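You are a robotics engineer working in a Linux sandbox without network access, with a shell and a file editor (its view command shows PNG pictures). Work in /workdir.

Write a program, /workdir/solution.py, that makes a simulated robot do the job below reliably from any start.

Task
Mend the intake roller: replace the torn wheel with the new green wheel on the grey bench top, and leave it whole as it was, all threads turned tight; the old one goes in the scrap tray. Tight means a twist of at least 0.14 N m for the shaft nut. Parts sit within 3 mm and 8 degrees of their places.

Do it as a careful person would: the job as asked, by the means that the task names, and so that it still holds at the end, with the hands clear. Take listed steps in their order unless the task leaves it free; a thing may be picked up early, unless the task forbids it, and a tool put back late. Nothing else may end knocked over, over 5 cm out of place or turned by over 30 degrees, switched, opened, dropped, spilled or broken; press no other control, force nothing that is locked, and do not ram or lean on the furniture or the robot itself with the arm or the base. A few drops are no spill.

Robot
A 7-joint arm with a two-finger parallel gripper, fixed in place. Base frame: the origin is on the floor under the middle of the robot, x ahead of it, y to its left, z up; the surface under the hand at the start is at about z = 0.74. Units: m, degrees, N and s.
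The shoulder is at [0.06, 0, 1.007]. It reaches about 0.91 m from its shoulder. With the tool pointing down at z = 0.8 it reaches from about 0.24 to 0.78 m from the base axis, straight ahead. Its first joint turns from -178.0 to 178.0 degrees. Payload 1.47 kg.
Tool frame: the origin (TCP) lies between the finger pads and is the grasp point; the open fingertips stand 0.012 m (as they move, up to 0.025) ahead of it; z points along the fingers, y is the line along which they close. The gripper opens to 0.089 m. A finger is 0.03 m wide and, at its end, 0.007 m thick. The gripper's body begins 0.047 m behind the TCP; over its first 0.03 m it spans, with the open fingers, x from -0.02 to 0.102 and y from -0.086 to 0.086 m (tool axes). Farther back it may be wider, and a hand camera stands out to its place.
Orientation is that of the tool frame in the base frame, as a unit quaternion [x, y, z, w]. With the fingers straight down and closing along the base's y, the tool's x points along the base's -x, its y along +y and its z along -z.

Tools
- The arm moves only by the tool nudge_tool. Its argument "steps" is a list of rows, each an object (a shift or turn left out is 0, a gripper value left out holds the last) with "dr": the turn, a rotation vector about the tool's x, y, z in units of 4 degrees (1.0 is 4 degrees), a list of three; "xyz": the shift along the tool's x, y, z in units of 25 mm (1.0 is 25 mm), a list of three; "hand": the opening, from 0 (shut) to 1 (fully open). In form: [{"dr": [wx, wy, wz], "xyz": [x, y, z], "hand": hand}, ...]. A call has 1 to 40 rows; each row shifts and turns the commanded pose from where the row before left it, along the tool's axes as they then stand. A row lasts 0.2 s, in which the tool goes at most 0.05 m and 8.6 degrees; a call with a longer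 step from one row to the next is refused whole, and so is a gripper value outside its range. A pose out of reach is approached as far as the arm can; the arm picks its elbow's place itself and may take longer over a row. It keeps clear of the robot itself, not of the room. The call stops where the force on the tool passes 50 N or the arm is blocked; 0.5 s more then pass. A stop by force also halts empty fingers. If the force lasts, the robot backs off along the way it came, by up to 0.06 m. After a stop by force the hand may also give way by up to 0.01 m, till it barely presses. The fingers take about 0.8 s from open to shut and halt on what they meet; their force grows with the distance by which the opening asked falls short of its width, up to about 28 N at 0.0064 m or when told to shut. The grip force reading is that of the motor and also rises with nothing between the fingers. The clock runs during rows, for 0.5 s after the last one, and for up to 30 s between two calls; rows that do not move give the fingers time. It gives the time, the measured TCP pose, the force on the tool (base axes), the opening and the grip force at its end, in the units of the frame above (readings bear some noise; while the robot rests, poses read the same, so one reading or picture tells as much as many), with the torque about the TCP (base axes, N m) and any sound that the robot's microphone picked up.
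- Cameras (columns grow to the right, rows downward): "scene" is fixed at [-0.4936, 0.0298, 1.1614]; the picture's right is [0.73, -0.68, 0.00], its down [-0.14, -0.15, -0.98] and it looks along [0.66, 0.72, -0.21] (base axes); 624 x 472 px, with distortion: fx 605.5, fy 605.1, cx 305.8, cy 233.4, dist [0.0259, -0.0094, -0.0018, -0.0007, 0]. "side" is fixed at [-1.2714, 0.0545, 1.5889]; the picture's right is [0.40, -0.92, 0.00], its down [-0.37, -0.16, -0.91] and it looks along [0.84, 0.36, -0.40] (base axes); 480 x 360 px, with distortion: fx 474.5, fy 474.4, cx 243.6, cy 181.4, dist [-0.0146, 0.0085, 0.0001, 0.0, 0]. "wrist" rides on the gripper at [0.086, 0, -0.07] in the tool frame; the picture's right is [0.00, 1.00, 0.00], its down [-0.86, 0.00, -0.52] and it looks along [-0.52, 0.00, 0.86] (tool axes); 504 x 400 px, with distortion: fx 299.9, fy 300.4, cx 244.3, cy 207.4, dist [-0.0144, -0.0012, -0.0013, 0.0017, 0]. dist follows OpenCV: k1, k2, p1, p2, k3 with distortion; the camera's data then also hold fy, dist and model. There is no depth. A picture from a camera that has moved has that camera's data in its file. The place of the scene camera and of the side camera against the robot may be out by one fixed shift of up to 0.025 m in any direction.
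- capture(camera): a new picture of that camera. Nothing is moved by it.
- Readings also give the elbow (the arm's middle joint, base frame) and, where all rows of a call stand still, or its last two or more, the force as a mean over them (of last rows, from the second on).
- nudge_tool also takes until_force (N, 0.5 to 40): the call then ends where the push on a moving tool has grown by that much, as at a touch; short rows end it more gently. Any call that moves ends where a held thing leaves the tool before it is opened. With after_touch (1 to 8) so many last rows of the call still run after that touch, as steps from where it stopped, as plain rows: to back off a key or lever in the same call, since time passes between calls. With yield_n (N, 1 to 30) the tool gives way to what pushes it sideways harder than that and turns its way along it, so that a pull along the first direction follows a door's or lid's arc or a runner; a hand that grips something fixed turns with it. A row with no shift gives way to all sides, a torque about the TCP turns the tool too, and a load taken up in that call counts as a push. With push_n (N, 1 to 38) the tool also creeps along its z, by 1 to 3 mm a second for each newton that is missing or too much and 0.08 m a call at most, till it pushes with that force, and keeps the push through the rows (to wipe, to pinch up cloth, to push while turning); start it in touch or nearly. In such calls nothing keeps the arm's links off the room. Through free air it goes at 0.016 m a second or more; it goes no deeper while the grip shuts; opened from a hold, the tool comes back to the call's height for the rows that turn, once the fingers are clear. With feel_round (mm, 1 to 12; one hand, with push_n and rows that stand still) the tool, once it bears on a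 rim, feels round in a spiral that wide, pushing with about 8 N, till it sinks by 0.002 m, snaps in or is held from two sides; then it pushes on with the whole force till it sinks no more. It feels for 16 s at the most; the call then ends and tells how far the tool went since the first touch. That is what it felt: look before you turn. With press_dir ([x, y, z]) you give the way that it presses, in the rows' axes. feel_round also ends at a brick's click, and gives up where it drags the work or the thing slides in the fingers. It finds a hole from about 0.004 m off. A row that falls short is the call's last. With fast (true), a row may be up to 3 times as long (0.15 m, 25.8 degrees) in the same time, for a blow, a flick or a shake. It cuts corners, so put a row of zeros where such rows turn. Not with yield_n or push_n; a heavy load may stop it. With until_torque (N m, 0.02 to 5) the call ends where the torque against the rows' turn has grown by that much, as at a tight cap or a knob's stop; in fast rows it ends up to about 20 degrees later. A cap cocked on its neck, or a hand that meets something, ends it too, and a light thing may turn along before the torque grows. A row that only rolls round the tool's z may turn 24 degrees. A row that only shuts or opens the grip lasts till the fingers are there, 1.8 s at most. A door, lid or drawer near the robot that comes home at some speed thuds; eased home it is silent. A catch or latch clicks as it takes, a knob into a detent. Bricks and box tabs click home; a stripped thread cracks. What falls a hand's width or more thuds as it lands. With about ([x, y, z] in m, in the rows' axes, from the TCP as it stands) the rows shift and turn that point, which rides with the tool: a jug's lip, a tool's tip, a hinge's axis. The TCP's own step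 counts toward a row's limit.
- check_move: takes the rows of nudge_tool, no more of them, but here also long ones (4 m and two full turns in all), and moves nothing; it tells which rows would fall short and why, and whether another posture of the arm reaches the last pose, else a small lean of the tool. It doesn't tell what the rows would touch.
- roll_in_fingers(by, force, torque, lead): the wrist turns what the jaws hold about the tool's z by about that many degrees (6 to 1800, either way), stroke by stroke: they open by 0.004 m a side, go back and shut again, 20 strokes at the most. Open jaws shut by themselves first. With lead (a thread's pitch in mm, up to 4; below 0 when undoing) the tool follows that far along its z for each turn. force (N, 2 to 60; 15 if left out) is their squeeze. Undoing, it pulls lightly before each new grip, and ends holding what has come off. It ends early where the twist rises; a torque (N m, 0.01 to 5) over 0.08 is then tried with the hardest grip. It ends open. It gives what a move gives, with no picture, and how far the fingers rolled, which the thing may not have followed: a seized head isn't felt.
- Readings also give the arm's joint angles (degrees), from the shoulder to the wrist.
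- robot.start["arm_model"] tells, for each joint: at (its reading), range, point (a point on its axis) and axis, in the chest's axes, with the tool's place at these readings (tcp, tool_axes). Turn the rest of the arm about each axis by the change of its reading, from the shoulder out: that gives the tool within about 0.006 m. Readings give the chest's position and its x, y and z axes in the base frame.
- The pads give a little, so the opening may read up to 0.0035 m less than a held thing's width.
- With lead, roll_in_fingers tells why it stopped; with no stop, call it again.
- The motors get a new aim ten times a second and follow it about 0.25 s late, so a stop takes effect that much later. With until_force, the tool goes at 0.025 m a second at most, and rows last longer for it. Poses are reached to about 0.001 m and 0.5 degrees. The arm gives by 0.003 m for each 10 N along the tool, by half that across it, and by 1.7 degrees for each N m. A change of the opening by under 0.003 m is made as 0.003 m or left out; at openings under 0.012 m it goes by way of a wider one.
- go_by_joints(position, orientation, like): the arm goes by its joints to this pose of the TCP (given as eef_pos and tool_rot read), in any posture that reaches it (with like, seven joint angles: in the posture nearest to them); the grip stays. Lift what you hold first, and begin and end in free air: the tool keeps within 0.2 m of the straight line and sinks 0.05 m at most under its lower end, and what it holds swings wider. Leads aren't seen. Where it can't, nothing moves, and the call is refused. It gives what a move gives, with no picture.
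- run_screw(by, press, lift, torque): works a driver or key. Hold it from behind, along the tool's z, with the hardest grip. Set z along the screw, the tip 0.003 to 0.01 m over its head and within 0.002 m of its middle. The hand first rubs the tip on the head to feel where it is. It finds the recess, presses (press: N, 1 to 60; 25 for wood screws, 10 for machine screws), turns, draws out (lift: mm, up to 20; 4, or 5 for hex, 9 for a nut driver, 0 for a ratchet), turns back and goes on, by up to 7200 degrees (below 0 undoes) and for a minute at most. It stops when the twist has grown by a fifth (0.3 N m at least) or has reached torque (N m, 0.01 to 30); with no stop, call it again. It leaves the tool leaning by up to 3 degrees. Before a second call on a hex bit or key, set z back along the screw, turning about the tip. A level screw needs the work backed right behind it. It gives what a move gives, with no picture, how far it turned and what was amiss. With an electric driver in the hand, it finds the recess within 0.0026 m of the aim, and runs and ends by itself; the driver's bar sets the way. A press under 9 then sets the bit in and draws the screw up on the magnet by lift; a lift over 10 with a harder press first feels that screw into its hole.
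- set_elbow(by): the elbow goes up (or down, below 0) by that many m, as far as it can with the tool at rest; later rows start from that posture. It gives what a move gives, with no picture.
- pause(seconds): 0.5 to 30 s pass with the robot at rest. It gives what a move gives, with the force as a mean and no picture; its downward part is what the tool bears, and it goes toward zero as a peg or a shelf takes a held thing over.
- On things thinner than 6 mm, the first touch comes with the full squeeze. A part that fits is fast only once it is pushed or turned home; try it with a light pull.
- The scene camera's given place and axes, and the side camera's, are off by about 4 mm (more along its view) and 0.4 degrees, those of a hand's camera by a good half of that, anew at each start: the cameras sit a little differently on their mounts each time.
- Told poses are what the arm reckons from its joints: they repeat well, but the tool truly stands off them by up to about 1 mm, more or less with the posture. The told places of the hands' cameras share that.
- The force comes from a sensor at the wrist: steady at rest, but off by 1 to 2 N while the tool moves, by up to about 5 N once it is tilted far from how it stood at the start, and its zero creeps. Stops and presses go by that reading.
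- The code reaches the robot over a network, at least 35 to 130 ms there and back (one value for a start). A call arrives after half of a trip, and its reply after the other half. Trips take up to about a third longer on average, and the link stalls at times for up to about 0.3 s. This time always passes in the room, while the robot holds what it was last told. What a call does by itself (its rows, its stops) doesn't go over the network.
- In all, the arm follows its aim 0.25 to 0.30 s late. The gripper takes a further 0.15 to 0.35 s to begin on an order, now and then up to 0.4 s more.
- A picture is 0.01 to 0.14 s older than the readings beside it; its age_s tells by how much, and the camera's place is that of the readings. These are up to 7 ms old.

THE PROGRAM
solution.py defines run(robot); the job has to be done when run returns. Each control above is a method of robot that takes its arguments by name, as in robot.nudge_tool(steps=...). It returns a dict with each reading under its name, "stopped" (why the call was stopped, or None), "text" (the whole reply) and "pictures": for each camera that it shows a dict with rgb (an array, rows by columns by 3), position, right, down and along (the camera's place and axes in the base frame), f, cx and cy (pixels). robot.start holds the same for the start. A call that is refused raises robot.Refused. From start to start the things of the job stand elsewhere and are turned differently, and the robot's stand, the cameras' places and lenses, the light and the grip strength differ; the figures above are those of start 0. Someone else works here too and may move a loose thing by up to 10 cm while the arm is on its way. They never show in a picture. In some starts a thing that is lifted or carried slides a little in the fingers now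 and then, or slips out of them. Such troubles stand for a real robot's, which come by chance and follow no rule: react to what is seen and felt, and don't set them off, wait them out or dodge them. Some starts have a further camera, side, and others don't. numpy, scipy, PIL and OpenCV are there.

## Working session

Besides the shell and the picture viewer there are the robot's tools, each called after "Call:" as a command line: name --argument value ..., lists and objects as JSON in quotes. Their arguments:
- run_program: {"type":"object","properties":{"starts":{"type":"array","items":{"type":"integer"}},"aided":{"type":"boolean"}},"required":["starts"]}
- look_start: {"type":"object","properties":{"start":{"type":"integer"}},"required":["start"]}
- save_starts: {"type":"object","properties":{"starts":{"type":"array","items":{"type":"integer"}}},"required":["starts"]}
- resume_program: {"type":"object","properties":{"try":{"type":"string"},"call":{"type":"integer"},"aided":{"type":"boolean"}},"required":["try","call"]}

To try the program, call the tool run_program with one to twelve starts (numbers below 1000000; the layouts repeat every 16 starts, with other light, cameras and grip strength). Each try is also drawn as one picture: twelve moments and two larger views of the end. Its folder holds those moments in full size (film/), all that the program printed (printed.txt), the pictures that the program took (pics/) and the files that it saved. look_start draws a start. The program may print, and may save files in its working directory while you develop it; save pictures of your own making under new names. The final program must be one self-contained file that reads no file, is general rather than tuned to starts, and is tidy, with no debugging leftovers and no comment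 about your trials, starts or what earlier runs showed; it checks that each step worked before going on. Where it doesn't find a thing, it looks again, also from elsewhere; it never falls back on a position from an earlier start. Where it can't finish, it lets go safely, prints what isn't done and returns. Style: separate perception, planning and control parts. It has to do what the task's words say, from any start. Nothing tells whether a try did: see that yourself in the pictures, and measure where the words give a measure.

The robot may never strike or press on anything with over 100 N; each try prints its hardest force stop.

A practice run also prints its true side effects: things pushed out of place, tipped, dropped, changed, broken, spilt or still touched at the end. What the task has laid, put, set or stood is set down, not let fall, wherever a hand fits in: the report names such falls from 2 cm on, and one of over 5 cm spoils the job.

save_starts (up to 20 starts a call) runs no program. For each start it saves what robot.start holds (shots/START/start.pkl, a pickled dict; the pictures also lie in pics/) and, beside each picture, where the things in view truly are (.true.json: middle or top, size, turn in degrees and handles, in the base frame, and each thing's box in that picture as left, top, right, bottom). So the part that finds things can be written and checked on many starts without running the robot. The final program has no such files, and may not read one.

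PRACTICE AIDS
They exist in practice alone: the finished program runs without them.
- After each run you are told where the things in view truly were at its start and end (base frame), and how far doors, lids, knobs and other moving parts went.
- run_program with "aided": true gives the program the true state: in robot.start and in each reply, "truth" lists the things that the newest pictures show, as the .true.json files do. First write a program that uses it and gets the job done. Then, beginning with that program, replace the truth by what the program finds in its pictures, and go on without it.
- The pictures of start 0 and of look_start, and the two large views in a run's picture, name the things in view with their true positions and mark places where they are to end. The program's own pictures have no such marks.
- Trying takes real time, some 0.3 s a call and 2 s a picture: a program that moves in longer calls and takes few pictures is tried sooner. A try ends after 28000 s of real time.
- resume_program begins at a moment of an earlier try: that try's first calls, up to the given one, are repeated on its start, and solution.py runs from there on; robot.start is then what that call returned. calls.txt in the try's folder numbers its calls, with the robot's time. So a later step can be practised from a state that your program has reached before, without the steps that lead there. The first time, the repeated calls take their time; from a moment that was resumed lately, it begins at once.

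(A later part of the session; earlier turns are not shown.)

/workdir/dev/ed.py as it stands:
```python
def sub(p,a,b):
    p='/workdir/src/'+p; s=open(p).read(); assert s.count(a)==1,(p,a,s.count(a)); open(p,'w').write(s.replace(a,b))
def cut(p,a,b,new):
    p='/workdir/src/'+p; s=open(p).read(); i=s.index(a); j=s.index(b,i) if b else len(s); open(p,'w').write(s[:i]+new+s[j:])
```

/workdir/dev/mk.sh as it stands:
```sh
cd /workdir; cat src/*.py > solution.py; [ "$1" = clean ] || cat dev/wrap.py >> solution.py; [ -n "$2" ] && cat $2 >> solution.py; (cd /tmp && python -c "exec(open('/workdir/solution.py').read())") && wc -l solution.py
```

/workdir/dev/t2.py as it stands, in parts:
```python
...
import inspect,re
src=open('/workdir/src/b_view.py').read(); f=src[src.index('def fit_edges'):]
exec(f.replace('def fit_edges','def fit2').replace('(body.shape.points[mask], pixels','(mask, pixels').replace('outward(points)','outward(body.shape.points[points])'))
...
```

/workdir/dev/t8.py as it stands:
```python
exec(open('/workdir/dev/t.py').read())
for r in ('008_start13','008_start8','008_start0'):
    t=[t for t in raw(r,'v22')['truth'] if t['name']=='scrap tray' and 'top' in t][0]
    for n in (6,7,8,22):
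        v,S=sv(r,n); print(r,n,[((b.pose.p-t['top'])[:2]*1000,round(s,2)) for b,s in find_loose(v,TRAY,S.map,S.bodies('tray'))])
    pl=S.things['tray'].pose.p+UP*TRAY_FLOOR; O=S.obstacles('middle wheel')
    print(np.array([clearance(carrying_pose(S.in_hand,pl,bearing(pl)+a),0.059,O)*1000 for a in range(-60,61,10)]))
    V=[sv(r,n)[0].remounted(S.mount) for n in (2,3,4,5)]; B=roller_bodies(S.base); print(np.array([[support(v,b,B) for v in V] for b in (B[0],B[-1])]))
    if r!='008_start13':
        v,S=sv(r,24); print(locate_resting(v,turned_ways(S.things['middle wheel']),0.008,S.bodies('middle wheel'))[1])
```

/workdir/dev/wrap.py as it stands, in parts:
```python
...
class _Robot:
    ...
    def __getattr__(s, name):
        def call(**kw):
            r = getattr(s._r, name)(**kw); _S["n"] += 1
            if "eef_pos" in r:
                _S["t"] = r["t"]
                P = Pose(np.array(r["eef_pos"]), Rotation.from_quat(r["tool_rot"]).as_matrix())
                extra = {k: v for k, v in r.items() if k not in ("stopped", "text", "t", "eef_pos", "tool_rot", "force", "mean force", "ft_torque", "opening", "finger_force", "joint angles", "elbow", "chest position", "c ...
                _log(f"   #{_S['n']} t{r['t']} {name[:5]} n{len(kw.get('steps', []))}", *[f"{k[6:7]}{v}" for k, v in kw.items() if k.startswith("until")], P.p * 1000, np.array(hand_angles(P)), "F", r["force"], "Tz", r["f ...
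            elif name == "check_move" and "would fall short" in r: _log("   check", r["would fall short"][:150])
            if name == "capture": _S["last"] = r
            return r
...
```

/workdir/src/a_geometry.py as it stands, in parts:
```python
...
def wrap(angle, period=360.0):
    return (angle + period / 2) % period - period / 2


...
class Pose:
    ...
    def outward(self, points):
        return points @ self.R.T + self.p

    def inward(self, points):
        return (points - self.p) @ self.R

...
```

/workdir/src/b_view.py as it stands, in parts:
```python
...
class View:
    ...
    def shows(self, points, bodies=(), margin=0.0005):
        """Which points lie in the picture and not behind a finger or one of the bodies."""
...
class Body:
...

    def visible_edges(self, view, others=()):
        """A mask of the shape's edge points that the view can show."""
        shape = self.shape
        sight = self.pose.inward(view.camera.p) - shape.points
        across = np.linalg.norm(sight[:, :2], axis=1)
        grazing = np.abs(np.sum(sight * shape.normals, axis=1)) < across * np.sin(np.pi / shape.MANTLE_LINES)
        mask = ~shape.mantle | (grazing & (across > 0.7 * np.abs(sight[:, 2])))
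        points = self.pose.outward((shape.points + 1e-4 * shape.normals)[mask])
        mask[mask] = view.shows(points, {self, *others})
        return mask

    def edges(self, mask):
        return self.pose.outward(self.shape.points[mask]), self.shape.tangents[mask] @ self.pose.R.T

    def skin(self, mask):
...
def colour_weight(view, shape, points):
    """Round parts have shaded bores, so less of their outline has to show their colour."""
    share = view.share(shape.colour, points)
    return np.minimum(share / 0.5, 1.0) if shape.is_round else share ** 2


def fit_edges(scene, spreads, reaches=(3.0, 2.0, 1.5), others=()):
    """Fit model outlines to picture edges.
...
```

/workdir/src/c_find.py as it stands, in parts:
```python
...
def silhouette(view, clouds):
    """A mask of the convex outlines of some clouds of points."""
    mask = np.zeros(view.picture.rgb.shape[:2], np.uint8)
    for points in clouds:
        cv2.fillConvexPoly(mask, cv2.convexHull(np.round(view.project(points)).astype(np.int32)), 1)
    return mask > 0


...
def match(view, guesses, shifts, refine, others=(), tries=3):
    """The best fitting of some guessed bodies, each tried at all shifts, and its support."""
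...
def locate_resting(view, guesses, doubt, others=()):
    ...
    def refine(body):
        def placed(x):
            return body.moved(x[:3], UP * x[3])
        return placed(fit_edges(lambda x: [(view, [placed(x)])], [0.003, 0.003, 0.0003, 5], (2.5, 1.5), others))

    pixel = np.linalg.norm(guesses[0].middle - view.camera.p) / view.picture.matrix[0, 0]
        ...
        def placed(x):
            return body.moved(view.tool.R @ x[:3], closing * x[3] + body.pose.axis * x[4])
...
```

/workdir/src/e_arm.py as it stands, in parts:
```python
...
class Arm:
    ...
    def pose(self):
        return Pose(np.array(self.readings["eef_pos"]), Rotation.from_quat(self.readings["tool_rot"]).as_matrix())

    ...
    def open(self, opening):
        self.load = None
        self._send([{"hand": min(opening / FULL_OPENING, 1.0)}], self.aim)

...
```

```bash
cd /workdir && python - <<'EOF'
exec(open('dev/ed.py').read())
cut('b_view.py','    def visible_edges','    def edges','''    def visible_edges(self, view, others=()):
        """A mask of the shape's edge points that the view can show; of a block, only its silhouette."""
        shape = self.shape
        sight = self.pose.inward(view.camera.p) - shape.points
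        across, facing = np.linalg.norm(sight[:, :2], axis=1), np.sum(sight * shape.normals, axis=1)
        if shape.is_round:
            grazing = np.abs(facing) < across * np.sin(np.pi / shape.MANTLE_LINES)
            mask, hiding = ~shape.mantle | (grazing & (across > 0.7 * np.abs(sight[:, 2]))), {self, *others}
        else:
            mask, hiding = (facing > 0) == (shape.points[:, 2] < shape.height / 2), set(others) - {self}
        mask[mask] = view.shows(self.pose.outward((shape.points + 1e-4 * shape.normals)[mask]), hiding)
        return mask

''')
sub('b_view.py','''    """Round parts have shaded bores, so less of their outline has to show their colour."""
    share = view.share(shape.colour, points)
    return np.minimum(share / 0.5, 1.0) if shape.is_round else share ** 2
''','''    """1 where at least half of the points show the shape's colour, and less below that."""
    return np.minimum(view.share(shape.colour, points) / 0.5, 1.0)
''')
s=open('dev/wrap.py').read().replace('"pictures", "truth")}\n                _log','"pictures", "truth") and "joints allow" not in k}\n                _log').replace('(r["stopped"] or "")[11:75]','(r["stopped"] or "").replace("the force on the tool changed by as much as was asked", "TOUCH").split(";")[0][11:100]'); open('dev/wrap.py','w').write(s)
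EOF
python dev/t8.py; sh dev/mk.sh; python dev/t6.py | grep -v "w[1235]"
```

```text
008_start13 6 [(array([-5.23, -3.92]), 0.73)]
008_start13 7 [(array([-1.16, -1.21]), 0.67)]
008_start13 8 [(array([-0.39, -0.42]), 0.75)]
008_start13 22 [(array([-0.07, -0.21]), 0.75)]
[0.   0.   1.48 2.52 1.24 0.   0.   0.17 0.   0.   0.   1.48 2.52]
[[0.77 0.78 0.72 0.7 ]
 [0.53 0.55 0.55 0.57]]
008_start8 6 [(array([ 5.02, -0.92]), 0.74)]
008_start8 7 [(array([22.46, -6.2 ]), 0.62)]
008_start8 8 [(array([ 4.88, -0.28]), 0.76)]
008_start8 22 [(array([ 6.83, -0.55]), 0.76)]
[0.   1.11 2.71 0.   0.   0.   0.   0.   0.19 0.   1.11 2.71 0.  ]
[[0.78 0.77 0.78 0.76]
 [0.53 0.52 0.6  0.59]]
0.47542077477214906
008_start0 6 [(array([5.34, 2.89]), 0.7)]
008_start0 7 [(array([0.54, 0.19]), 0.75)]
008_start0 8 [(array([-1.07, -0.28]), 0.68)]
008_start0 22 [(array([-0.95,  0.1 ]), 0.68)]
[0.   0.   0.   0.   0.   0.   0.   0.65 3.18 0.   0.   0.   0.  ]
[[0.79 0.81 0.75 0.73]
 [0.47 0.52 0.56 0.55]]
0.44240233258008954
1525 solution.py
1 [ 0.54 -1.14 -1.75] [ 0.98  1.1  -0.07]Traceback (most recent call last):
  File "/workdir/dev/t6.py", line 21, in <module>
    print('   ',n,(B.middle-t['centre'])*1000,'intool',v.tool.inward(B.middle)*1000,'yaw',round(wrap(B.pose.yaw-t['yaw'],60),1),'tilt',round(angle_between(B.pose.axis,UP),1),'s',round(sc,2),round(time.time()-t0,1), (refit_roller(v,b,STACK,[B]).p-b.p)*1000 if n=='w4' else ''); ims.append(draw(v,[B],90,1.3,text=n))
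                                                                                                                                                                                                                        ~~~~~~~~~~~~^^^^^^^^^^^^^^^
  File "<string>", line 599, in refit_roller
  File "<string>", line 495, in fit_edges
  File "<string>", line 456, in visible_edges
TypeError: unhashable type: 'list'
```

```bash
cd /workdir && python - <<'EOF'
exec(open('dev/ed.py').read())
sub('c_find.py','''        return placed(fit_edges(lambda x: [(view, [placed(x)])], [0.003, 0.003, 0.0003, 5], (2.5, 1.5), others))
''','''        reaches = (2.5, 1.5) if body.shape.is_round else (16, 8, 3, 1.5)
        return placed(fit_edges(lambda x: [(view, [placed(x)])], [0.004, 0.004, 0.0003, 5], reaches, others))
''')
EOF
python dev/t8.py | grep 008; sh dev/mk.sh
```

```text
008_start13 6 [(array([-5.15, -3.96]), 0.73)]
008_start13 7 [(array([-1.14, -1.19]), 0.67)]
008_start13 8 [(array([-0.39, -0.42]), 0.75)]
008_start13 22 [(array([-0.07, -0.23]), 0.75)]
008_start8 6 [(array([ 3.29, -0.51]), 0.73)]
008_start8 7 [(array([ 1.15, -1.09]), 0.59)]
008_start8 8 [(array([0.26, 0.74]), 0.76)]
008_start8 22 [(array([0.48, 0.94]), 0.81)]
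008_start0 6 [(array([5.34, 2.93]), 0.69)]
008_start0 7 [(array([0.53, 0.19]), 0.75)]
008_start0 8 [(array([-1.04, -0.21]), 0.68)]
008_start0 22 [(array([-0.93,  0.15]), 0.68)]
1526 solution.py
```

Call:
run_program --starts '[0,8,13,15]' --aided true

```text
start 0: the program ran to its end; ended at 826 s after 506 calls; force stops 0; side effects: none; picture: runs/009_start0/film.png
truly, at the start (base frame, m): roller pulley middle [0.018, 0.665, 0.778], turned 0.0 degrees; green wheel middle [0.018, 0.665, 0.797], turned 0.0 degrees; hex spacer middle [0.018, 0.665, 0.818], turned 0.0 degrees; green wheel middle [0.164, 0.619, 0.751], turned 108.0 degrees; hex spacer middle [0.018, 0.665, 0.86], turned 0.0 degrees; green wheel middle [0.018, 0.665, 0.88], turned 0.0 degrees; shaft collar middle [0.018, 0.665, 0.897], turned 0.0 degrees; shaft nut middle [0.018, 0.665, 0.912], turned 0.0 degrees; torn wheel middle [0.018, 0.665, 0.839], turned 0.0 degrees; scrap tray top [0.353, 0.672, 0.744], turned -6.0 degrees
truly, at the end (base frame, m): roller pulley middle [0.018, 0.665, 0.778], turned 0.0 degrees; green wheel middle [0.018, 0.665, 0.797], turned 0.0 degrees; hex spacer middle [0.018, 0.665, 0.818], turned 0.0 degrees; green wheel middle [0.018, 0.665, 0.839], turned 120.0 degrees; hex spacer middle [0.018, 0.665, 0.859], turned -1.0 degrees; green wheel middle [0.018, 0.665, 0.88], turned -1.0 degrees; shaft collar middle [0.018, 0.665, 0.897], turned 0.0 degrees; shaft nut middle [0.018, 0.665, 0.912], turned 90.0 degrees; torn wheel middle [0.353, 0.67, 0.755], turned -7.0 degrees; guard nut middle [-0.271, 0.64, 0.758], turned 0.0 degrees; intake roller leaflet middle [-0.092, 0.891, 0.873], turned 5.0 degrees; scrap tray middle [0.353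, 0.672, 0.76], turned -6.0 degrees; guard nut middle [-0.321, 0.64, 0.758], turned 0.0 degrees
[354 t569 v33] Trying to put on the top wheel: the top wheel did not reach its seat.
[435 t689 v40] Trying to screw the nut on tight: the nut has not caught its thread.
[506 t826 v42] The roller is mended.

start 8: the program ran to its end; ended at 866 s after 569 calls; force stops 0; side effects: none; picture: runs/009_start8/film.png
truly, at the start (base frame, m): roller pulley middle [0.483, 0.458, 0.778], turned -45.0 degrees; green wheel middle [0.483, 0.458, 0.797], turned -45.0 degrees; hex spacer middle [0.483, 0.458, 0.818], turned -45.0 degrees; green wheel middle [0.53, 0.541, 0.751], turned -51.0 degrees; hex spacer middle [0.483, 0.458, 0.86], turned -45.0 degrees; green wheel middle [0.483, 0.458, 0.88], turned -45.0 degrees; shaft collar middle [0.483, 0.458, 0.897], turned -45.0 degrees; shaft nut middle [0.483, 0.458, 0.912], turned -45.0 degrees; torn wheel middle [0.483, 0.458, 0.839], turned -45.0 degrees; scrap tray top [0.605, 0.304, 0.744], turned 76.0 degrees
truly, at the end (base frame, m): roller pulley middle [0.483, 0.458, 0.778], turned -45.0 degrees; green wheel middle [0.483, 0.458, 0.797], turned -45.0 degrees; hex spacer middle [0.483, 0.458, 0.818], turned -45.0 degrees; green wheel middle [0.483, 0.458, 0.839], turned -45.0 degrees; hex spacer middle [0.483, 0.458, 0.86], turned -46.0 degrees; green wheel middle [0.483, 0.458, 0.88], turned -45.0 degrees; shaft collar middle [0.483, 0.458, 0.897], turned -45.0 degrees; shaft nut middle [0.483, 0.458, 0.912], turned 48.0 degrees; torn wheel middle [0.606, 0.304, 0.755], turned -104.0 degrees; scrap tray top [0.606, 0.304, 0.744], turned 76.0 degrees; scrap tray middle [0.606, 0.304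, 0.76], turned 76.0 degrees; guard nut middle [0.261, 0.645, 0.758], turned -45.0 degrees; intake roller leaflet middle [0.649, 0.67, 0.873], turned -51.0 degrees; guard nut middle [0.225, 0.68, 0.758], turned -45.0 degrees
[225 t368 v26] Trying to put on the new wheel: the fingers did not close on the new wheel.
[263 t420 v33] Trying to put on the new wheel: the new wheel needs a new grip.
[569 t866 v49] The roller is mended.

start 13: the program ran to its end; ended at 618 s after 419 calls; force stops 0; side effects: ir spacer1 is still touched; picture: runs/009_start13/film.png
truly, at the start (base frame, m): roller pulley middle [0.387, -0.553, 0.778], turned -135.0 degrees; green wheel middle [0.387, -0.553, 0.797], turned -135.0 degrees; hex spacer middle [0.387, -0.553, 0.818], turned -135.0 degrees; green wheel middle [0.395, -0.707, 0.751], turned 88.0 degrees; hex spacer middle [0.387, -0.553, 0.86], turned -135.0 degrees; green wheel middle [0.387, -0.553, 0.88], turned -135.0 degrees; shaft collar middle [0.387, -0.553, 0.897], turned -135.0 degrees; shaft nut middle [0.387, -0.553, 0.912], turned -135.0 degrees; torn wheel middle [0.387, -0.553, 0.839], turned -135.0 degrees
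truly, at the end (base frame, m): roller pulley middle [0.387, -0.554, 0.778], turned -135.0 degrees; green wheel middle [0.387, -0.554, 0.797], turned -135.0 degrees; hex spacer middle [0.387, -0.554, 0.818], turned -135.0 degrees; green wheel middle [0.387, -0.553, 0.839], turned 105.0 degrees; hex spacer middle [0.387, -0.553, 0.942], turned -135.0 degrees; green wheel middle [0.388, -0.369, 0.751], turned -124.0 degrees; shaft collar middle [0.481, -0.428, 0.746], turned -121.0 degrees; shaft nut middle [0.243, -0.508, 0.747], turned 178.0 degrees; torn wheel middle [0.147, -0.718, 0.755], turned 172.0 degrees; guard nut middle [0.574, -0.331, 0.758], turned -135.0 degrees; scrap tray middle [0.147, -0.719, 0.76], turned -117.0 degrees; intake roller leaflet middle [0.558, -0.833, 0.873], turned -139.0 degrees; guard nut middle [0.609, -0.296, 0.758], turned -135.0 degrees; fuse guard middle [0.681, -0.332, 0.763], turned -135.0 degrees; guard board middle [0.655, -0.307, 0.751], turned -135.0 degrees; white standoff middle [0.644, -0.261, 0.768], turned -135.0 degrees
[265 t418 v27] Trying to put on the new wheel: the new wheel did not reach its seat.
[320 t493 v31] Trying to put on the upper spacer: the upper spacer did not reach its seat.
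[341 t519 v32] Trying to put on the upper spacer: the upper spacer did not reach its seat.
[360 t544 v33] Trying to put on the upper spacer: the upper spacer did not reach its seat.
[380 t568 v34] Trying to put on the upper spacer: the upper spacer did not reach its seat.
[403 t595 v35] Trying to put on the upper spacer: the upper spacer did not reach its seat.
[419 t618 v36] Trying to put on the upper spacer: the upper spacer did not reach its seat.
[419 t618 v36] Not done: put on the upper spacer, and all that follows it.

start 15: the program ran to its end; ended at 726 s after 492 calls; force stops 0; side effects: none; picture: runs/009_start15/film.png
truly, at the start (base frame, m): roller pulley middle [0.599, -0.341, 0.778], turned -135.0 degrees; green wheel middle [0.599, -0.341, 0.797], turned -135.0 degrees; hex spacer middle [0.599, -0.341, 0.818], turned -135.0 degrees; green wheel middle [0.713, -0.384, 0.751], turned -149.0 degrees; hex spacer middle [0.599, -0.341, 0.86], turned -135.0 degrees; green wheel middle [0.599, -0.341, 0.88], turned -135.0 degrees; shaft collar middle [0.599, -0.341, 0.897], turned -135.0 degrees; shaft nut middle [0.599, -0.341, 0.912], turned -135.0 degrees; torn wheel middle [0.599, -0.341, 0.839], turned -135.0 degrees; scrap tray top [0.426, -0.435, 0.744], turned -166.0 degrees
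truly, at the end (base frame, m): roller pulley middle [0.599, -0.341, 0.778], turned -135.0 degrees; green wheel middle [0.599, -0.341, 0.797], turned -135.0 degrees; hex spacer middle [0.599, -0.341, 0.818], turned -135.0 degrees; green wheel middle [0.599, -0.341, 0.839], turned -135.0 degrees; hex spacer middle [0.599, -0.341, 0.86], turned -137.0 degrees; green wheel middle [0.599, -0.341, 0.88], turned -135.0 degrees; shaft collar middle [0.599, -0.341, 0.897], turned -137.0 degrees; shaft nut middle [0.599, -0.341, 0.912], turned -45.0 degrees; torn wheel middle [0.426, -0.436, 0.755], turned 177.0 degrees; scrap tray top [0.426, -0.435, 0.744], turned -166.0 degrees; scrap tray middle [0.426, -0.435, 0.76], turned -166.0 degrees; guard nut middle [0.786, -0.119, 0.758], turned -135.0 degrees
[242 t375 v27] Trying to put on the new wheel: the new wheel did not reach its seat.
[492 t726 v41] The roller is mended.
```

```bash
cd /workdir && cat > dev/L.sh <<'EOF'
# L.sh run from to
awk -v a=$2 -v b=$3 '{ if (match($0,/^   #[0-9]+/)) n=substr($1,2)+0; if (n>=a && n<=b) print }' /workdir/runs/$1/log.txt | sed 's/^   //; s/nudge //; s/  */ /g; s/, / /g' | cut -c1-${4:-170}
EOF
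sh dev/L.sh 009_start13 245 265; echo; sh dev/L.sh 009_start13 300 341
```

```text
#245 t390.4 n8 f7 [ 380.3 -548.3 928.5] [23.4 30.5] F [-0.4 -0.3 -0.7] Tz 0.02 op 50.4 28.3 row 8: TOUCH {'stopped in row 8': "the force on the tool changed by as much as
#246 t391.4 pause n0 [ 380.4 -548.4 928.6] [23.4 30.5] F [-0.9 -0.1 -0.4] Tz 0.02 op 50.4 27.5 
#247 t393.4 n5 f7 [ 379.8 -548.2 928.4] [23.9 31.1] F [-0.3 0.2 -0.7] Tz -0.01 op 50.4 27.9 row 5: TOUCH {'stopped in row 5': "the force on the tool changed by as much as
#248 t394.4 pause n0 [ 379.8 -548.3 928.4] [23.9 31.1] F [-0.8 0.3 -0.7] Tz 0.01 op 50.4 28.0 
#249 t395.4 n1 [ 380.1 -547.5 932.6] [20.3 30.6] F [-0.3 -0.2 -1.0] Tz 0.01 op 50.4 27.7 
#250 t396.2 n1 [ 378.3 -548. 932.4] [20.5 30.6] F [-0.6 -0.3 -0.7] Tz 0.03 op 50.4 28.1 
#251 t397.0 n1 [ 380. -547.2 932.5] [20.2 30.7] F [-0.6 -0.1 -0.7] Tz 0.02 op 50.4 28.0 
#252 t397.8 n1 [ 378.1 -548.3 932.2] [20.5 30.6] F [-0.6 -0.1 -0.6] Tz 0.01 op 50.4 27.5 
#253 t398.6 n1 [ 379.4 -548.5 932.2] [20.4 30.6] F [-0.3 -0.2 -0.8] Tz 0.01 op 50.4 27.8 
#254 t401.1 n8 f7 [ 379.7 -547.4 927.5] [20.3 30.6] F [-1.2 0.4 -1.1] Tz 0.02 op 50.4 27.5 row 8: TOUCH {'stopped in row 8': "the force on the tool changed by as much as 
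#255 t402.1 pause n0 [ 379.7 -547.5 927.7] [20.3 30.6] F [-1.4 1.2 -1.7] Tz 0.01 op 50.4 28.4 
#256 t403.8 n5 f7 [ 379.7 -547.2 926.2] [20. 30.8] F [-2.0 4.1 2.2] Tz 0.05 op 50.4 27.7 
< enter_hexagon True
#257 t406.1 n13 f10 [ 379.6 -547.4 896.3] [21.2 30.9] F [-2.1 4.3 0.8] Tz 0.07 op 50.4 27.5 row 9: TOUCH {'stopped in row 9': "the force on the tool changed by as much as
#258 t407.2 pause n0 [ 379.6 -547.4 896.1] [21.1 30.9] F [-1.4 3.4 0.2] Tz 0.06 op 50.4 28.0 
#259 t408.7 n7 f10 [ 379.6 -547.1 890.8] [21. 30.9] F [-1.9 2.9 1.0] Tz 0.03 op 50.4 27.4 row 4: TOUCH {'stopped in row 4': "the force on the tool changed by as much as w
#260 t409.8 pause n0 [ 379.5 -547.2 890.5] [21.1 30.9] F [-1.8 4.0 0.6] Tz 0.04 op 50.4 27.6 
> land
#261 t410.8 n8 f5.0 [ 379.3 -547.2 891.2] [21.7 30.9] F [-1.4 1.7 0.2] Tz 0.04 op 50.4 27.8 row 2: TOUCH {'stopped in row 2': "the force on the tool changed by as much as
#262 t411.9 pause n0 [ 379.4 -547.3 890.9] [21.8 30.9] F [-2.6 4.3 1.0] Tz 0.06 op 50.4 27.7 
#263 t413.4 n8 f5.0 [ 379.5 -547.4 883.2] [21.6 30.9] F [-0.5 0.6 -0.4] Tz 0.03 op 50.4 27.3 row 4: TOUCH {'stopped in row 4': "the force on the tool changed by as much a
#264 t414.4 pause n0 [ 379.5 -547.5 883.1] [21.8 30.9] F [-0.2 2.3 -0.7] Tz 0.05 op 50.4 28.3 
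< land False
#265 t418.0 n15 f15 [ 379.4 -549.5 952.9] [21.7 30.9] F [-0.3 -0.3 -0.7] Tz 0.02 op 50.4 28.0 
!! Trying to put on the new wheel: the new wheel did not reach its seat.
> fit new wheel 3
> bring_to_shaft new wheel 3

#300 t465.2 n6 [ 227. -408.8 821. ] [ 0.5 31.1] F [-0.6 -0.1 -0.8] Tz 0.04 op 20.6 27.7 
> bring_to_shaft upper spacer 4
#301 t468.2 n5 [ 226.8 -409.8 969.7] [ 0.4 31.1] F [-0.3 -0.3 -0.4] Tz 0.0 op 20.6 28.4 
#302 t469.8 n5 [ 346.7 -484.2 970.1] [ 0.4 30.7] F [-0.6 -0.1 -0.3] Tz 0.04 op 20.6 28.1 
#303 t470.9 pause n0 [ 346.5 -484.1 970.2] [ 0.3 30.7] F [-0.5 0.0 -0.4] Tz 0.02 op 20.6 27.9 
 VIEW v31
> inspect
 held SPACER mid [ 350.4 -490.2 930.8] yaw 46.2 tilt 18.2 s0.33 slid [-10.9 -0.2 13.5] [ 1.4 -17.7 -1.5] TRUE hex spacer d [ -1.6 2.8 -17.2] dyaw 1.2 tilt 0
< inspect True
 refit [ 0.2 -0.4 0. ]
#306 t474.0 n3 [ 377.7 -536.9 969.6] [-1.4 49. ] F [-0.5 -0.1 -0.8] Tz 0.02 op 20.6 27.7 
#307 t474.8 n1 [ 378.1 -536.6 969.7] [-1.5 48.9] F [-0.6 0.1 -0.6] Tz 0.03 op 20.6 27.7 
#308 t476.6 n6 f5.0 [ 378.5 -536.5 949.2] [-1.5 48.9] F [-0.6 -0.1 -0.7] Tz 0.04 op 20.6 28.3 
> enter_hexagon
#309 t477.5 n1 [ 378.4 -536.3 948. ] [-1.5 48.9] F [-0.7 0.1 -0.6] Tz 0.03 op 20.6 27.6 
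#310 t478.3 n1 [ 377.9 -537.3 947.7] [-1.4 48.9] F [-0.7 0.0 -0.4] Tz 0.05 op 20.6 28.1 
#311 t480.5 n8 f7 [ 377.7 -537.3 938.5] [-1.4 48.9] F [-0.5 -0.2 -0.7] Tz 0.03 op 20.6 27.7 
< enter_hexagon True
#312 t482.1 n8 f10 [ 378.3 -537.2 928.5] [-1.5 49.4] F [-0.3 0.0 -0.7] Tz 0.0 op 20.6 28.3 row 5: TOUCH {'stopped in row 5': "the force on the tool changed by as much as 
#313 t483.2 pause n0 [ 378.3 -537.4 928.7] [-1.5 49. ] F [-0.5 -0.2 -0.9] Tz 0.03 op 20.6 28.3 
#314 t484.6 n6 f10 [ 378.3 -537.9 922.3] [-1.4 49.3] F [-0.2 -1.6 -2.7] Tz 0.08 op 20.6 27.8 row 4: TOUCH {'stopped in row 4': "the force on the tool changed by as much a
#315 t485.7 pause n0 [ 378.4 -537.8 922.6] [-1.7 49.2] F [1.3 -1.7 -2.8] Tz 0.1 op 20.6 28.0 
> land
#316 t486.9 n6 f5.0 [ 378.4 -537.8 922.6] [-1.7 49.2] F [-0.2 0.0 -0.3] Tz 0.12 op 20.6 27.3 row 3: TOUCH {'stopped in row 3': "the force on the tool changed by as much a
#317 t487.9 pause n0 [ 378.4 -537.8 922.7] [-1.7 49.2] F [0.0 -0.3 -0.3] Tz 0.07 op 20.6 27.9 
#318 t489.1 n6 f5.0 [ 378.6 -537.7 922.5] [-2.1 49.2] F [-0.4 -0.1 -0.1] Tz 0.08 op 20.6 28.1 row 3: TOUCH {'stopped in row 3': "the force on the tool changed by as much 
#319 t490.1 pause n0 [ 378.4 -537.8 922.8] [-1.9 49.1] F [0.6 -2.3 -0.6] Tz 0.11 op 20.6 27.6 
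< land False
#320 t492.7 n10 f15 [ 378.5 -537. 968.4] [-2.1 48.9] F [-0.6 0.0 -0.9] Tz 0.03 op 20.6 28.4 
!! Trying to put on the upper spacer: the upper spacer did not reach its seat.
> fit upper spacer 4
> bring_to_shaft upper spacer 4
#321 t493.9 n3 [ 346.8 -483.9 969.7] [-0. 30.6] F [-0.2 -0.2 -0.5] Tz 0.02 op 20.6 28.2 
#322 t495.0 pause n0 [ 346.8 -483.9 969.6] [-0.1 30.7] F [-0.4 -0.2 -0.7] Tz 0.01 op 20.6 28.0 
 VIEW v32
> inspect
 held SPACER mid [ 349.4 -488.7 927. ] yaw 45.2 tilt 14.9 s0.39 slid [-3.1 0. 1.9] [-0.8 3.4 0.7] TRUE hex spacer d [ -1.6 4.3 -21. ] dyaw 0.2 tilt 7
< inspect True
 refit [ 0.2 -0.3 0. ]
#325 t498.6 n3 [ 379.5 -539.5 973.8] [-1. 45.4] F [-0.6 0.2 -0.5] Tz 0.04 op 20.6 27.9 
#326 t500.4 n6 f5.0 [ 379.8 -539.2 953.7] [-1. 45.4] F [-0.5 0.0 -0.9] Tz 0.02 op 20.6 27.8 
> enter_hexagon
#327 t501.2 n1 [ 379.3 -539. 952.3] [-1. 45.4] F [-0.5 -0.3 -0.6] Tz 0.04 op 20.6 27.5 
#328 t502.1 n1 [ 379.3 -539. 952.4] [-1.1 45.2] F [-0.6 0.1 -0.6] Tz 0.02 op 20.6 28.0 
#329 t502.9 n1 [ 379.3 -539. 952.4] [-1.1 45.2] F [-0.4 0.0 -0.7] Tz 0.01 op 20.6 28.5 
#330 t503.7 n1 [ 380.3 -539.6 952.2] [-1.2 45.2] F [-0.6 -0.2 -0.8] Tz 0.04 op 20.6 27.9 
#331 t504.5 n1 [ 379.8 -540.7 953.5] [-1.1 45.2] F [-0.6 -0.1 -0.6] Tz 0.03 op 20.6 27.7 
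#332 t506.7 n8 f7 [ 379.6 -540. 944.4] [-1.1 45.2] F [-0.4 0.0 -0.6] Tz 0.01 op 20.6 28.1 
< enter_hexagon True
#333 t508.4 n8 f10 [ 378.9 -539.9 927.9] [-0.9 45.2] F [-0.5 0.2 -0.9] Tz 0.01 op 20.6 28.2 row 6: TOUCH {'stopped in row 6': "the force on the tool changed by as much as
#334 t509.5 pause n0 [ 379.3 -540.1 928.2] [-1.1 45.2] F [-1.3 1.0 -0.2] Tz 0.03 op 20.6 27.7 
#335 t511.0 n5 f10 [ 379.4 -540. 918.8] [-0.8 45.5] F [-0.6 -0.9 -2.2] Tz 0.1 op 20.6 28.2 row 5: TOUCH {'stopped in row 5': "the force on the tool changed by as much as 
#336 t512.1 pause n0 [ 379.4 -540. 919. ] [-0.8 45.5] F [-0.2 -1.2 -3.3] Tz 0.1 op 20.6 28.1 
> land
#337 t513.3 n4 f5.0 [ 379.4 -539.9 919. ] [-0.8 45.6] F [-0.7 0.3 -0.4] Tz 0.09 op 20.6 28.2 row 3: TOUCH {'stopped in row 3': "the force on the tool changed by as much a
#338 t514.4 pause n0 [ 379.4 -539.9 919. ] [-0.8 45.6] F [-0.5 -0.2 -0.3] Tz 0.09 op 20.6 28.1 
#339 t515.5 n4 f5.0 [ 379.4 -539.9 918.9] [-0.8 45.6] F [-0.5 -0.1 0.5] Tz 0.08 op 20.6 28.3 row 2: TOUCH {'stopped in row 2': "the force on the tool changed by as much a
#340 t516.5 pause n0 [ 379.4 -539.9 918.9] [-0.8 45.6] F [-0.2 -0.5 -0.1] Tz 0.07 op 20.6 27.3 
< land False
#341 t519.3 n11 f15 [ 379.5 -539.2 973. ] [-0.8 45.6] F [-1.0 -0.2 -0.8] Tz 0.06 op 20.6 28.0 
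!! Trying to put on the upper spacer: the upper spacer did not reach its seat.
> fit upper spacer 4
> bring_to_shaft upper spacer 4
```

```bash
cd /workdir && sh dev/L.sh 009_start0 420 448; echo; sh dev/L.sh 009_start0 484 506; echo; sh dev/L.sh 009_start8 210 226
```

```text
#420 t658.0 n1 [117.3 511.5 766.6] [-0.3 0.1] F [0.1 0.0 -0.4] Tz 0.0 op 43.6 0.1 
#421 t658.8 n1 [117.8 511.1 768. ] [-0.2 0.1] F [0.4 -0.1 0.1] Tz 0.0 op 43.6 0.0 
#422 t660.1 n1 [118.7 511.6 768. ] [-0.1 0.1] F [0.4 0.0 0.3] Tz 0.0 op 27.6 28.0 
#423 t662.0 n6 [118.3 511. 817. ] [-0.1 -0.2] F [0.6 0.1 -0.7] Tz -0.01 op 27.6 28.1 
> start_nut
#424 t663.8 n6 [118.8 511. 970.4] [ 0.1 -0.3] F [0.3 0.1 -0.6] Tz 0.0 op 27.6 28.1 
#425 t665.5 n5 [ 23.6 584.6 971.5] [-0.3 30.8] F [0.6 -0.1 -0.4] Tz 0.02 op 27.6 28.1 
#426 t666.7 pause n0 [ 23.8 584.5 971.2] [-0.2 30.8] F [0.6 -0.1 -0.4] Tz 0.03 op 27.6 27.7 
 VIEW v40
> inspect
 held NUT mid [ 23.2 594.6 952.8] yaw 128.6 tilt 30.4 s0.43 slid [-0.6 0. 0.6] [-0. -0.4 0. ] TRUE shaft nut d [-0.8 -0.4 -1.2] dyaw -19.4 tilt 31
< inspect True
#428 t672.0 n20 [ 18.7 664.6 971.3] [125.2 0.7] F [0.2 -0.4 -0.1] Tz -0.01 op 27.6 27.9 
#429 t672.9 n1 [ 18.3 664.7 957.5] [124.9 0.7] F [0.8 -0.2 -0.3] Tz -0.01 op 27.6 27.7 
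#430 t674.1 n3 f5.0 [ 18.6 664.6 947.1] [125. 0.7] F [0.4 0.0 -0.4] Tz -0.01 op 27.6 28.1 
#431 t675.0 n1 [ 16.7 664.4 947.1] [124.8 0.7] F [0.6 -0.2 -1.0] Tz -0.01 op 27.6 28.6 
#432 t677.2 n13 f3.5 [ 17.3 664.7 942. ] [124.9 0.7] F [0.5 0.4 -0.5] Tz 0.0 op 27.6 28.0 row 8: TOUCH {'stopped in row 8': "the force on the tool changed by as much as w
#433 t678.4 pause n0 [ 17.2 664.6 942.2] [124.9 0.7] F [0.2 0.0 -0.3] Tz 0.0 op 27.6 27.9 
#434 t687.1 n40 [ 16.3 664.5 942.4] [-125. 0.7] F [0.0 0.3 0.1] Tz -0.01 op 28.0 28.2 
> nut_is_caught
#435 t688.7 n5 f4 [ 16.9 663.5 947.2] [-125. 0.8] F [0.0 0.4 -0.6] Tz 0.0 op 28.0 27.7 
< nut_is_caught False
!! Trying to screw the nut on tight: the nut has not caught its thread.
> fasten
> start_nut
#436 t689.7 n1 [ 17.1 664.1 971.9] [-125.1 0.7] F [0.5 -0.1 0.1] Tz 0.0 op 28.0 28.0 
#437 t694.4 n20 [ 22.7 584.2 970.4] [ 0.1 31.1] F [0.8 -0.1 -0.6] Tz 0.03 op 28.0 27.4 
#438 t695.6 pause n0 [ 22.6 584.5 970.4] [-0.1 31.1] F [0.6 0.1 -0.6] Tz 0.03 op 28.0 27.6 
 VIEW v41
> inspect
 held NUT mid [ 22. 594. 952.2] yaw 128.7 tilt 30.0 s0.43 slid [-0.5 0. -0.5] [-0. -0.6 0. ] TRUE shaft nut d [-0. -1. -0.8] dyaw -15.3 tilt 30
< inspect True
#440 t700.7 n20 [ 16.1 663.5 971.1] [125. 1.] F [0.6 -0.5 0.1] Tz 0.01 op 28.0 27.6 
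#441 t701.7 n1 [ 16. 663.1 957.3] [124.9 1. ] F [0.6 0.2 -0.7] Tz 0.0 op 28.0 27.4 
#442 t703.1 n3 f5.0 [ 16.4 663. 947.4] [124.9 1. ] F [0.3 0.0 -0.7] Tz 0.0 op 28.0 27.8 
#443 t704.0 n1 [ 16.5 664.4 946.2] [124.9 1. ] F [0.3 -0.1 -0.5] Tz 0.0 op 28.0 27.9 
#444 t706.5 n13 f3.5 [ 17.4 664.9 939.9] [125. 1.] F [1.2 1.0 -0.3] Tz 0.0 op 28.0 27.8 row 9: TOUCH {'stopped in row 9': "the force on the tool changed by as much as was
#445 t707.6 pause n0 [ 17.4 664.9 939.9] [125. 1.] F [1.3 1.1 -0.1] Tz -0.03 op 28.0 27.9 
#446 t716.3 n40 [ 17.6 664.7 938.7] [-125. 1.] F [1.5 3.8 -1.7] Tz 0.03 op 28.0 27.8 
> nut_is_caught
#447 t717.9 n5 f4 [ 17.6 664.7 938.7] [-125.1 1. ] F [1.6 3.5 -0.7] Tz 0.01 op 28.0 27.8 row 5: TOUCH {'stopped in row 5': "the force on the tool changed by as much as wa
#448 t719.1 pause n0 [ 17.7 664.7 938.7] [-125. 1.] F [1.6 3.3 -0.4] Tz 0.01 op 28.0 27.9 
< nut_is_caught True
> regrip_nut

#484 t793.1 n1 [ 18. 664.3 932.8] [125. -0.1] F [0.7 0.1 0.4] Tz 0.0 op 37.6 0.1 
#485 t794.0 n1 [ 17.2 665.3 934. ] [125. -0.1] F [0.1 0.1 0.0] Tz 0.0 op 37.6 0.2 
#486 t795.3 n1 [ 17.4 665. 933.9] [125. -0.1] F [0.5 -0.8 0.1] Tz 0.0 op 27.6 28.0 
#487 t798.7 n13 t0.1 [ 17.7 664.9 932.9] [-125. 0.1] F [0.9 -3.8 1.0] Tz 0.03 op 27.6 27.9 
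> regrip_nut
#488 t800.0 n1 [ 17.8 665. 932.9] [-125. 0.1] F [0.1 0.1 0.5] Tz 0.0 op 38.0 0.1 
#489 t803.3 n13 [ 16.8 664.6 932.6] [125.4 0. ] F [0.3 0.1 0.1] Tz 0.01 op 38.0 0.0 
> close_on nut
#490 t804.1 n1 f5.0 [ 17.4 665.3 934.3] [125.1 -0.1] F [0.0 0.5 -0.1] Tz 0.0 op 38.0 0.0 
#491 t805.6 n1 [ 17.7 665.1 934.4] [125.2 -0.1] F [0.2 -0.4 0.4] Tz 0.0 op 28.0 28.2 
#492 t808.5 n13 t0.1 [ 17.6 665. 933.8] [-22.6 -0.3] F [0.0 0.0 0.3] Tz -0.2 op 27.6 27.9 row 9: the torque grew by the amount asked {'stopped in row 9': 'the torque grew
#493 t809.7 pause n0 [ 17.6 665. 933.8] [-22.6 -0.3] F [0.2 0.4 0.1] Tz -0.18 op 27.6 27.4 
> tighten
> regrip_nut 30
#494 t811.1 n1 [ 17.7 664.9 933.8] [-22.4 -0.1] F [0.0 0.3 0.4] Tz 0.0 op 38.0 0.0 
#495 t812.3 n3 [ 17.5 665. 933.8] [30.6 -0. ] F [0.3 0.2 0.5] Tz 0.01 op 38.0 0.1 
> close_on nut
#496 t813.2 n1 f5.0 [ 17.7 665.1 934.8] [30.4 -0. ] F [0.5 0.1 0.0] Tz 0.0 op 38.0 0.0 
#497 t814.0 n1 [ 17.3 664.9 933.6] [30.4 -0. ] F [0.3 0.7 0.0] Tz 0.0 op 38.0 0.0 
#498 t815.5 n1 [ 17.6 665. 933.5] [30.4 -0. ] F [0.9 1.4 0.1] Tz 0.0 op 28.0 27.6 
#499 t816.6 n2 [ 17.5 665. 933.5] [28.7 0.1] F [1.5 3.1 0.0] Tz 0.22 op 28.0 28.4 
#500 t817.7 n2 [ 17.6 664.9 933.5] [26.8 0.3] F [1.4 3.7 0.1] Tz 0.24 op 28.0 28.1 
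#501 t818.8 n2 [ 17.8 664.4 933.5] [24.8 0.3] F [1.5 2.8 0.1] Tz 0.22 op 28.0 27.4 
< tighten True
> release nut
#502 t820.0 n1 [ 17.4 664.7 933.4] [24.1 0.3] F [0.6 0.5 -0.1] Tz 0.0 op 36.0 0.1 
#503 t821.9 n6 [ 17.2 664.7 982.6] [24.2 0.5] F [0.5 0.6 0.0] Tz 0.0 op 36.0 0.1 
> check_roller
#504 t824.5 n6 [ 26.2 535.3 999.6] [ 0.5 31.2] F [0.2 0.5 0.0] Tz 0.01 op 36.0 0.1 
#505 t825.7 pause n0 [ 26.2 535.3 999.5] [ 0.5 31.2] F [0.2 0.3 -0.1] Tz 0.01 op 36.0 0.0 
 VIEW v42
!! The roller is mended.

#210 t348.3 n5 [595. 304.2 968.8] [-40.8 31.7] F [0.1 0.4 0.1] Tz -0.01 op 58.8 0.1 
#211 t350.9 n10 [464.7 463.5 969.7] [ 0.3 31.2] F [0.1 0.3 0.2] Tz 0.01 op 58.8 0.0 
#212 t352.0 pause n0 [464.4 463.8 969.8] [ 0.2 31.2] F [-0.2 0.4 0.1] Tz -0.01 op 58.8 0.0 
 VIEW v25
> confirm new wheel
 rest WHEEL mid [530.3 541.2 750.1] yaw -14.0 tilt 180.0 s0.44 TRUE green wheel d [ 0.3 0.2 -0.9] dyaw -23.0 tilt 0
< confirm True
> take new wheel
> pick_up new wheel
#215 t354.2 n1 [463.7 464.1 969.8] [ 0.2 31.2] F [-0.1 0.4 0.1] Tz 0.0 op 66.8 0.0 
#216 t355.6 n4 [526.2 536.8 970.9] [-9.7 10.3] F [0.3 0.2 0.5] Tz 0.02 op 66.8 0.0 
#217 t357.4 n5 [526.8 537.8 838.9] [-9.7 10.3] F [-0.3 0.5 -0.2] Tz -0.01 op 66.8 0.0 
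#218 t358.5 pause n0 [526.9 537.9 839.4] [-9.7 10.3] F [-0.3 0.6 0.1] Tz -0.01 op 66.8 0.1 
 VIEW v26
> confirm new wheel
 rest WHEEL mid [529.8 540.6 749.9] yaw -9.4 tilt 180.0 s0.45 TRUE green wheel d [-0.2 -0.4 -1.1] dyaw -18.4 tilt 0
< confirm True
> close_on new wheel
#220 t362.3 n13 f5.0 [526.5 538.1 790.2] [-9.8 10.4] F [0.0 0.1 0.3] Tz 0.01 op 66.8 0.0 
#221 t363.1 n1 [526.3 537.8 788.9] [-9.7 10.3] F [0.2 0.2 0.2] Tz 0.01 op 66.8 0.1 
#222 t364.2 n1 [526.7 538.6 788.1] [-9.8 10.3] F [0.6 0.5 -0.1] Tz 0.01 op 66.8 0.0 
#223 t365.4 n1 [527.6 538.3 787.9] [-9.7 10.3] F [0.1 0.5 0.0] Tz 0.01 op 38.8 0.1 
#224 t366.6 pause n0 [527.6 538.3 788. ] [-9.7 10.3] F [0.0 0.4 0.1] Tz 0.0 op 38.8 0.1 
#225 t367.8 n1 [527.6 538.3 788. ] [-9.7 10.3] F [0.0 0.4 0.1] Tz 0.01 op 66.8 0.1 
!! Trying to put on the new wheel: the fingers did not close on the new wheel.
> fit new wheel 3
> find new wheel
#226 t370.0 n7 [526.8 537.5 970.2] [-9.7 10.3] F [0.0 0.2 0.7] Tz 0.0 op 66.8 0.1 
```

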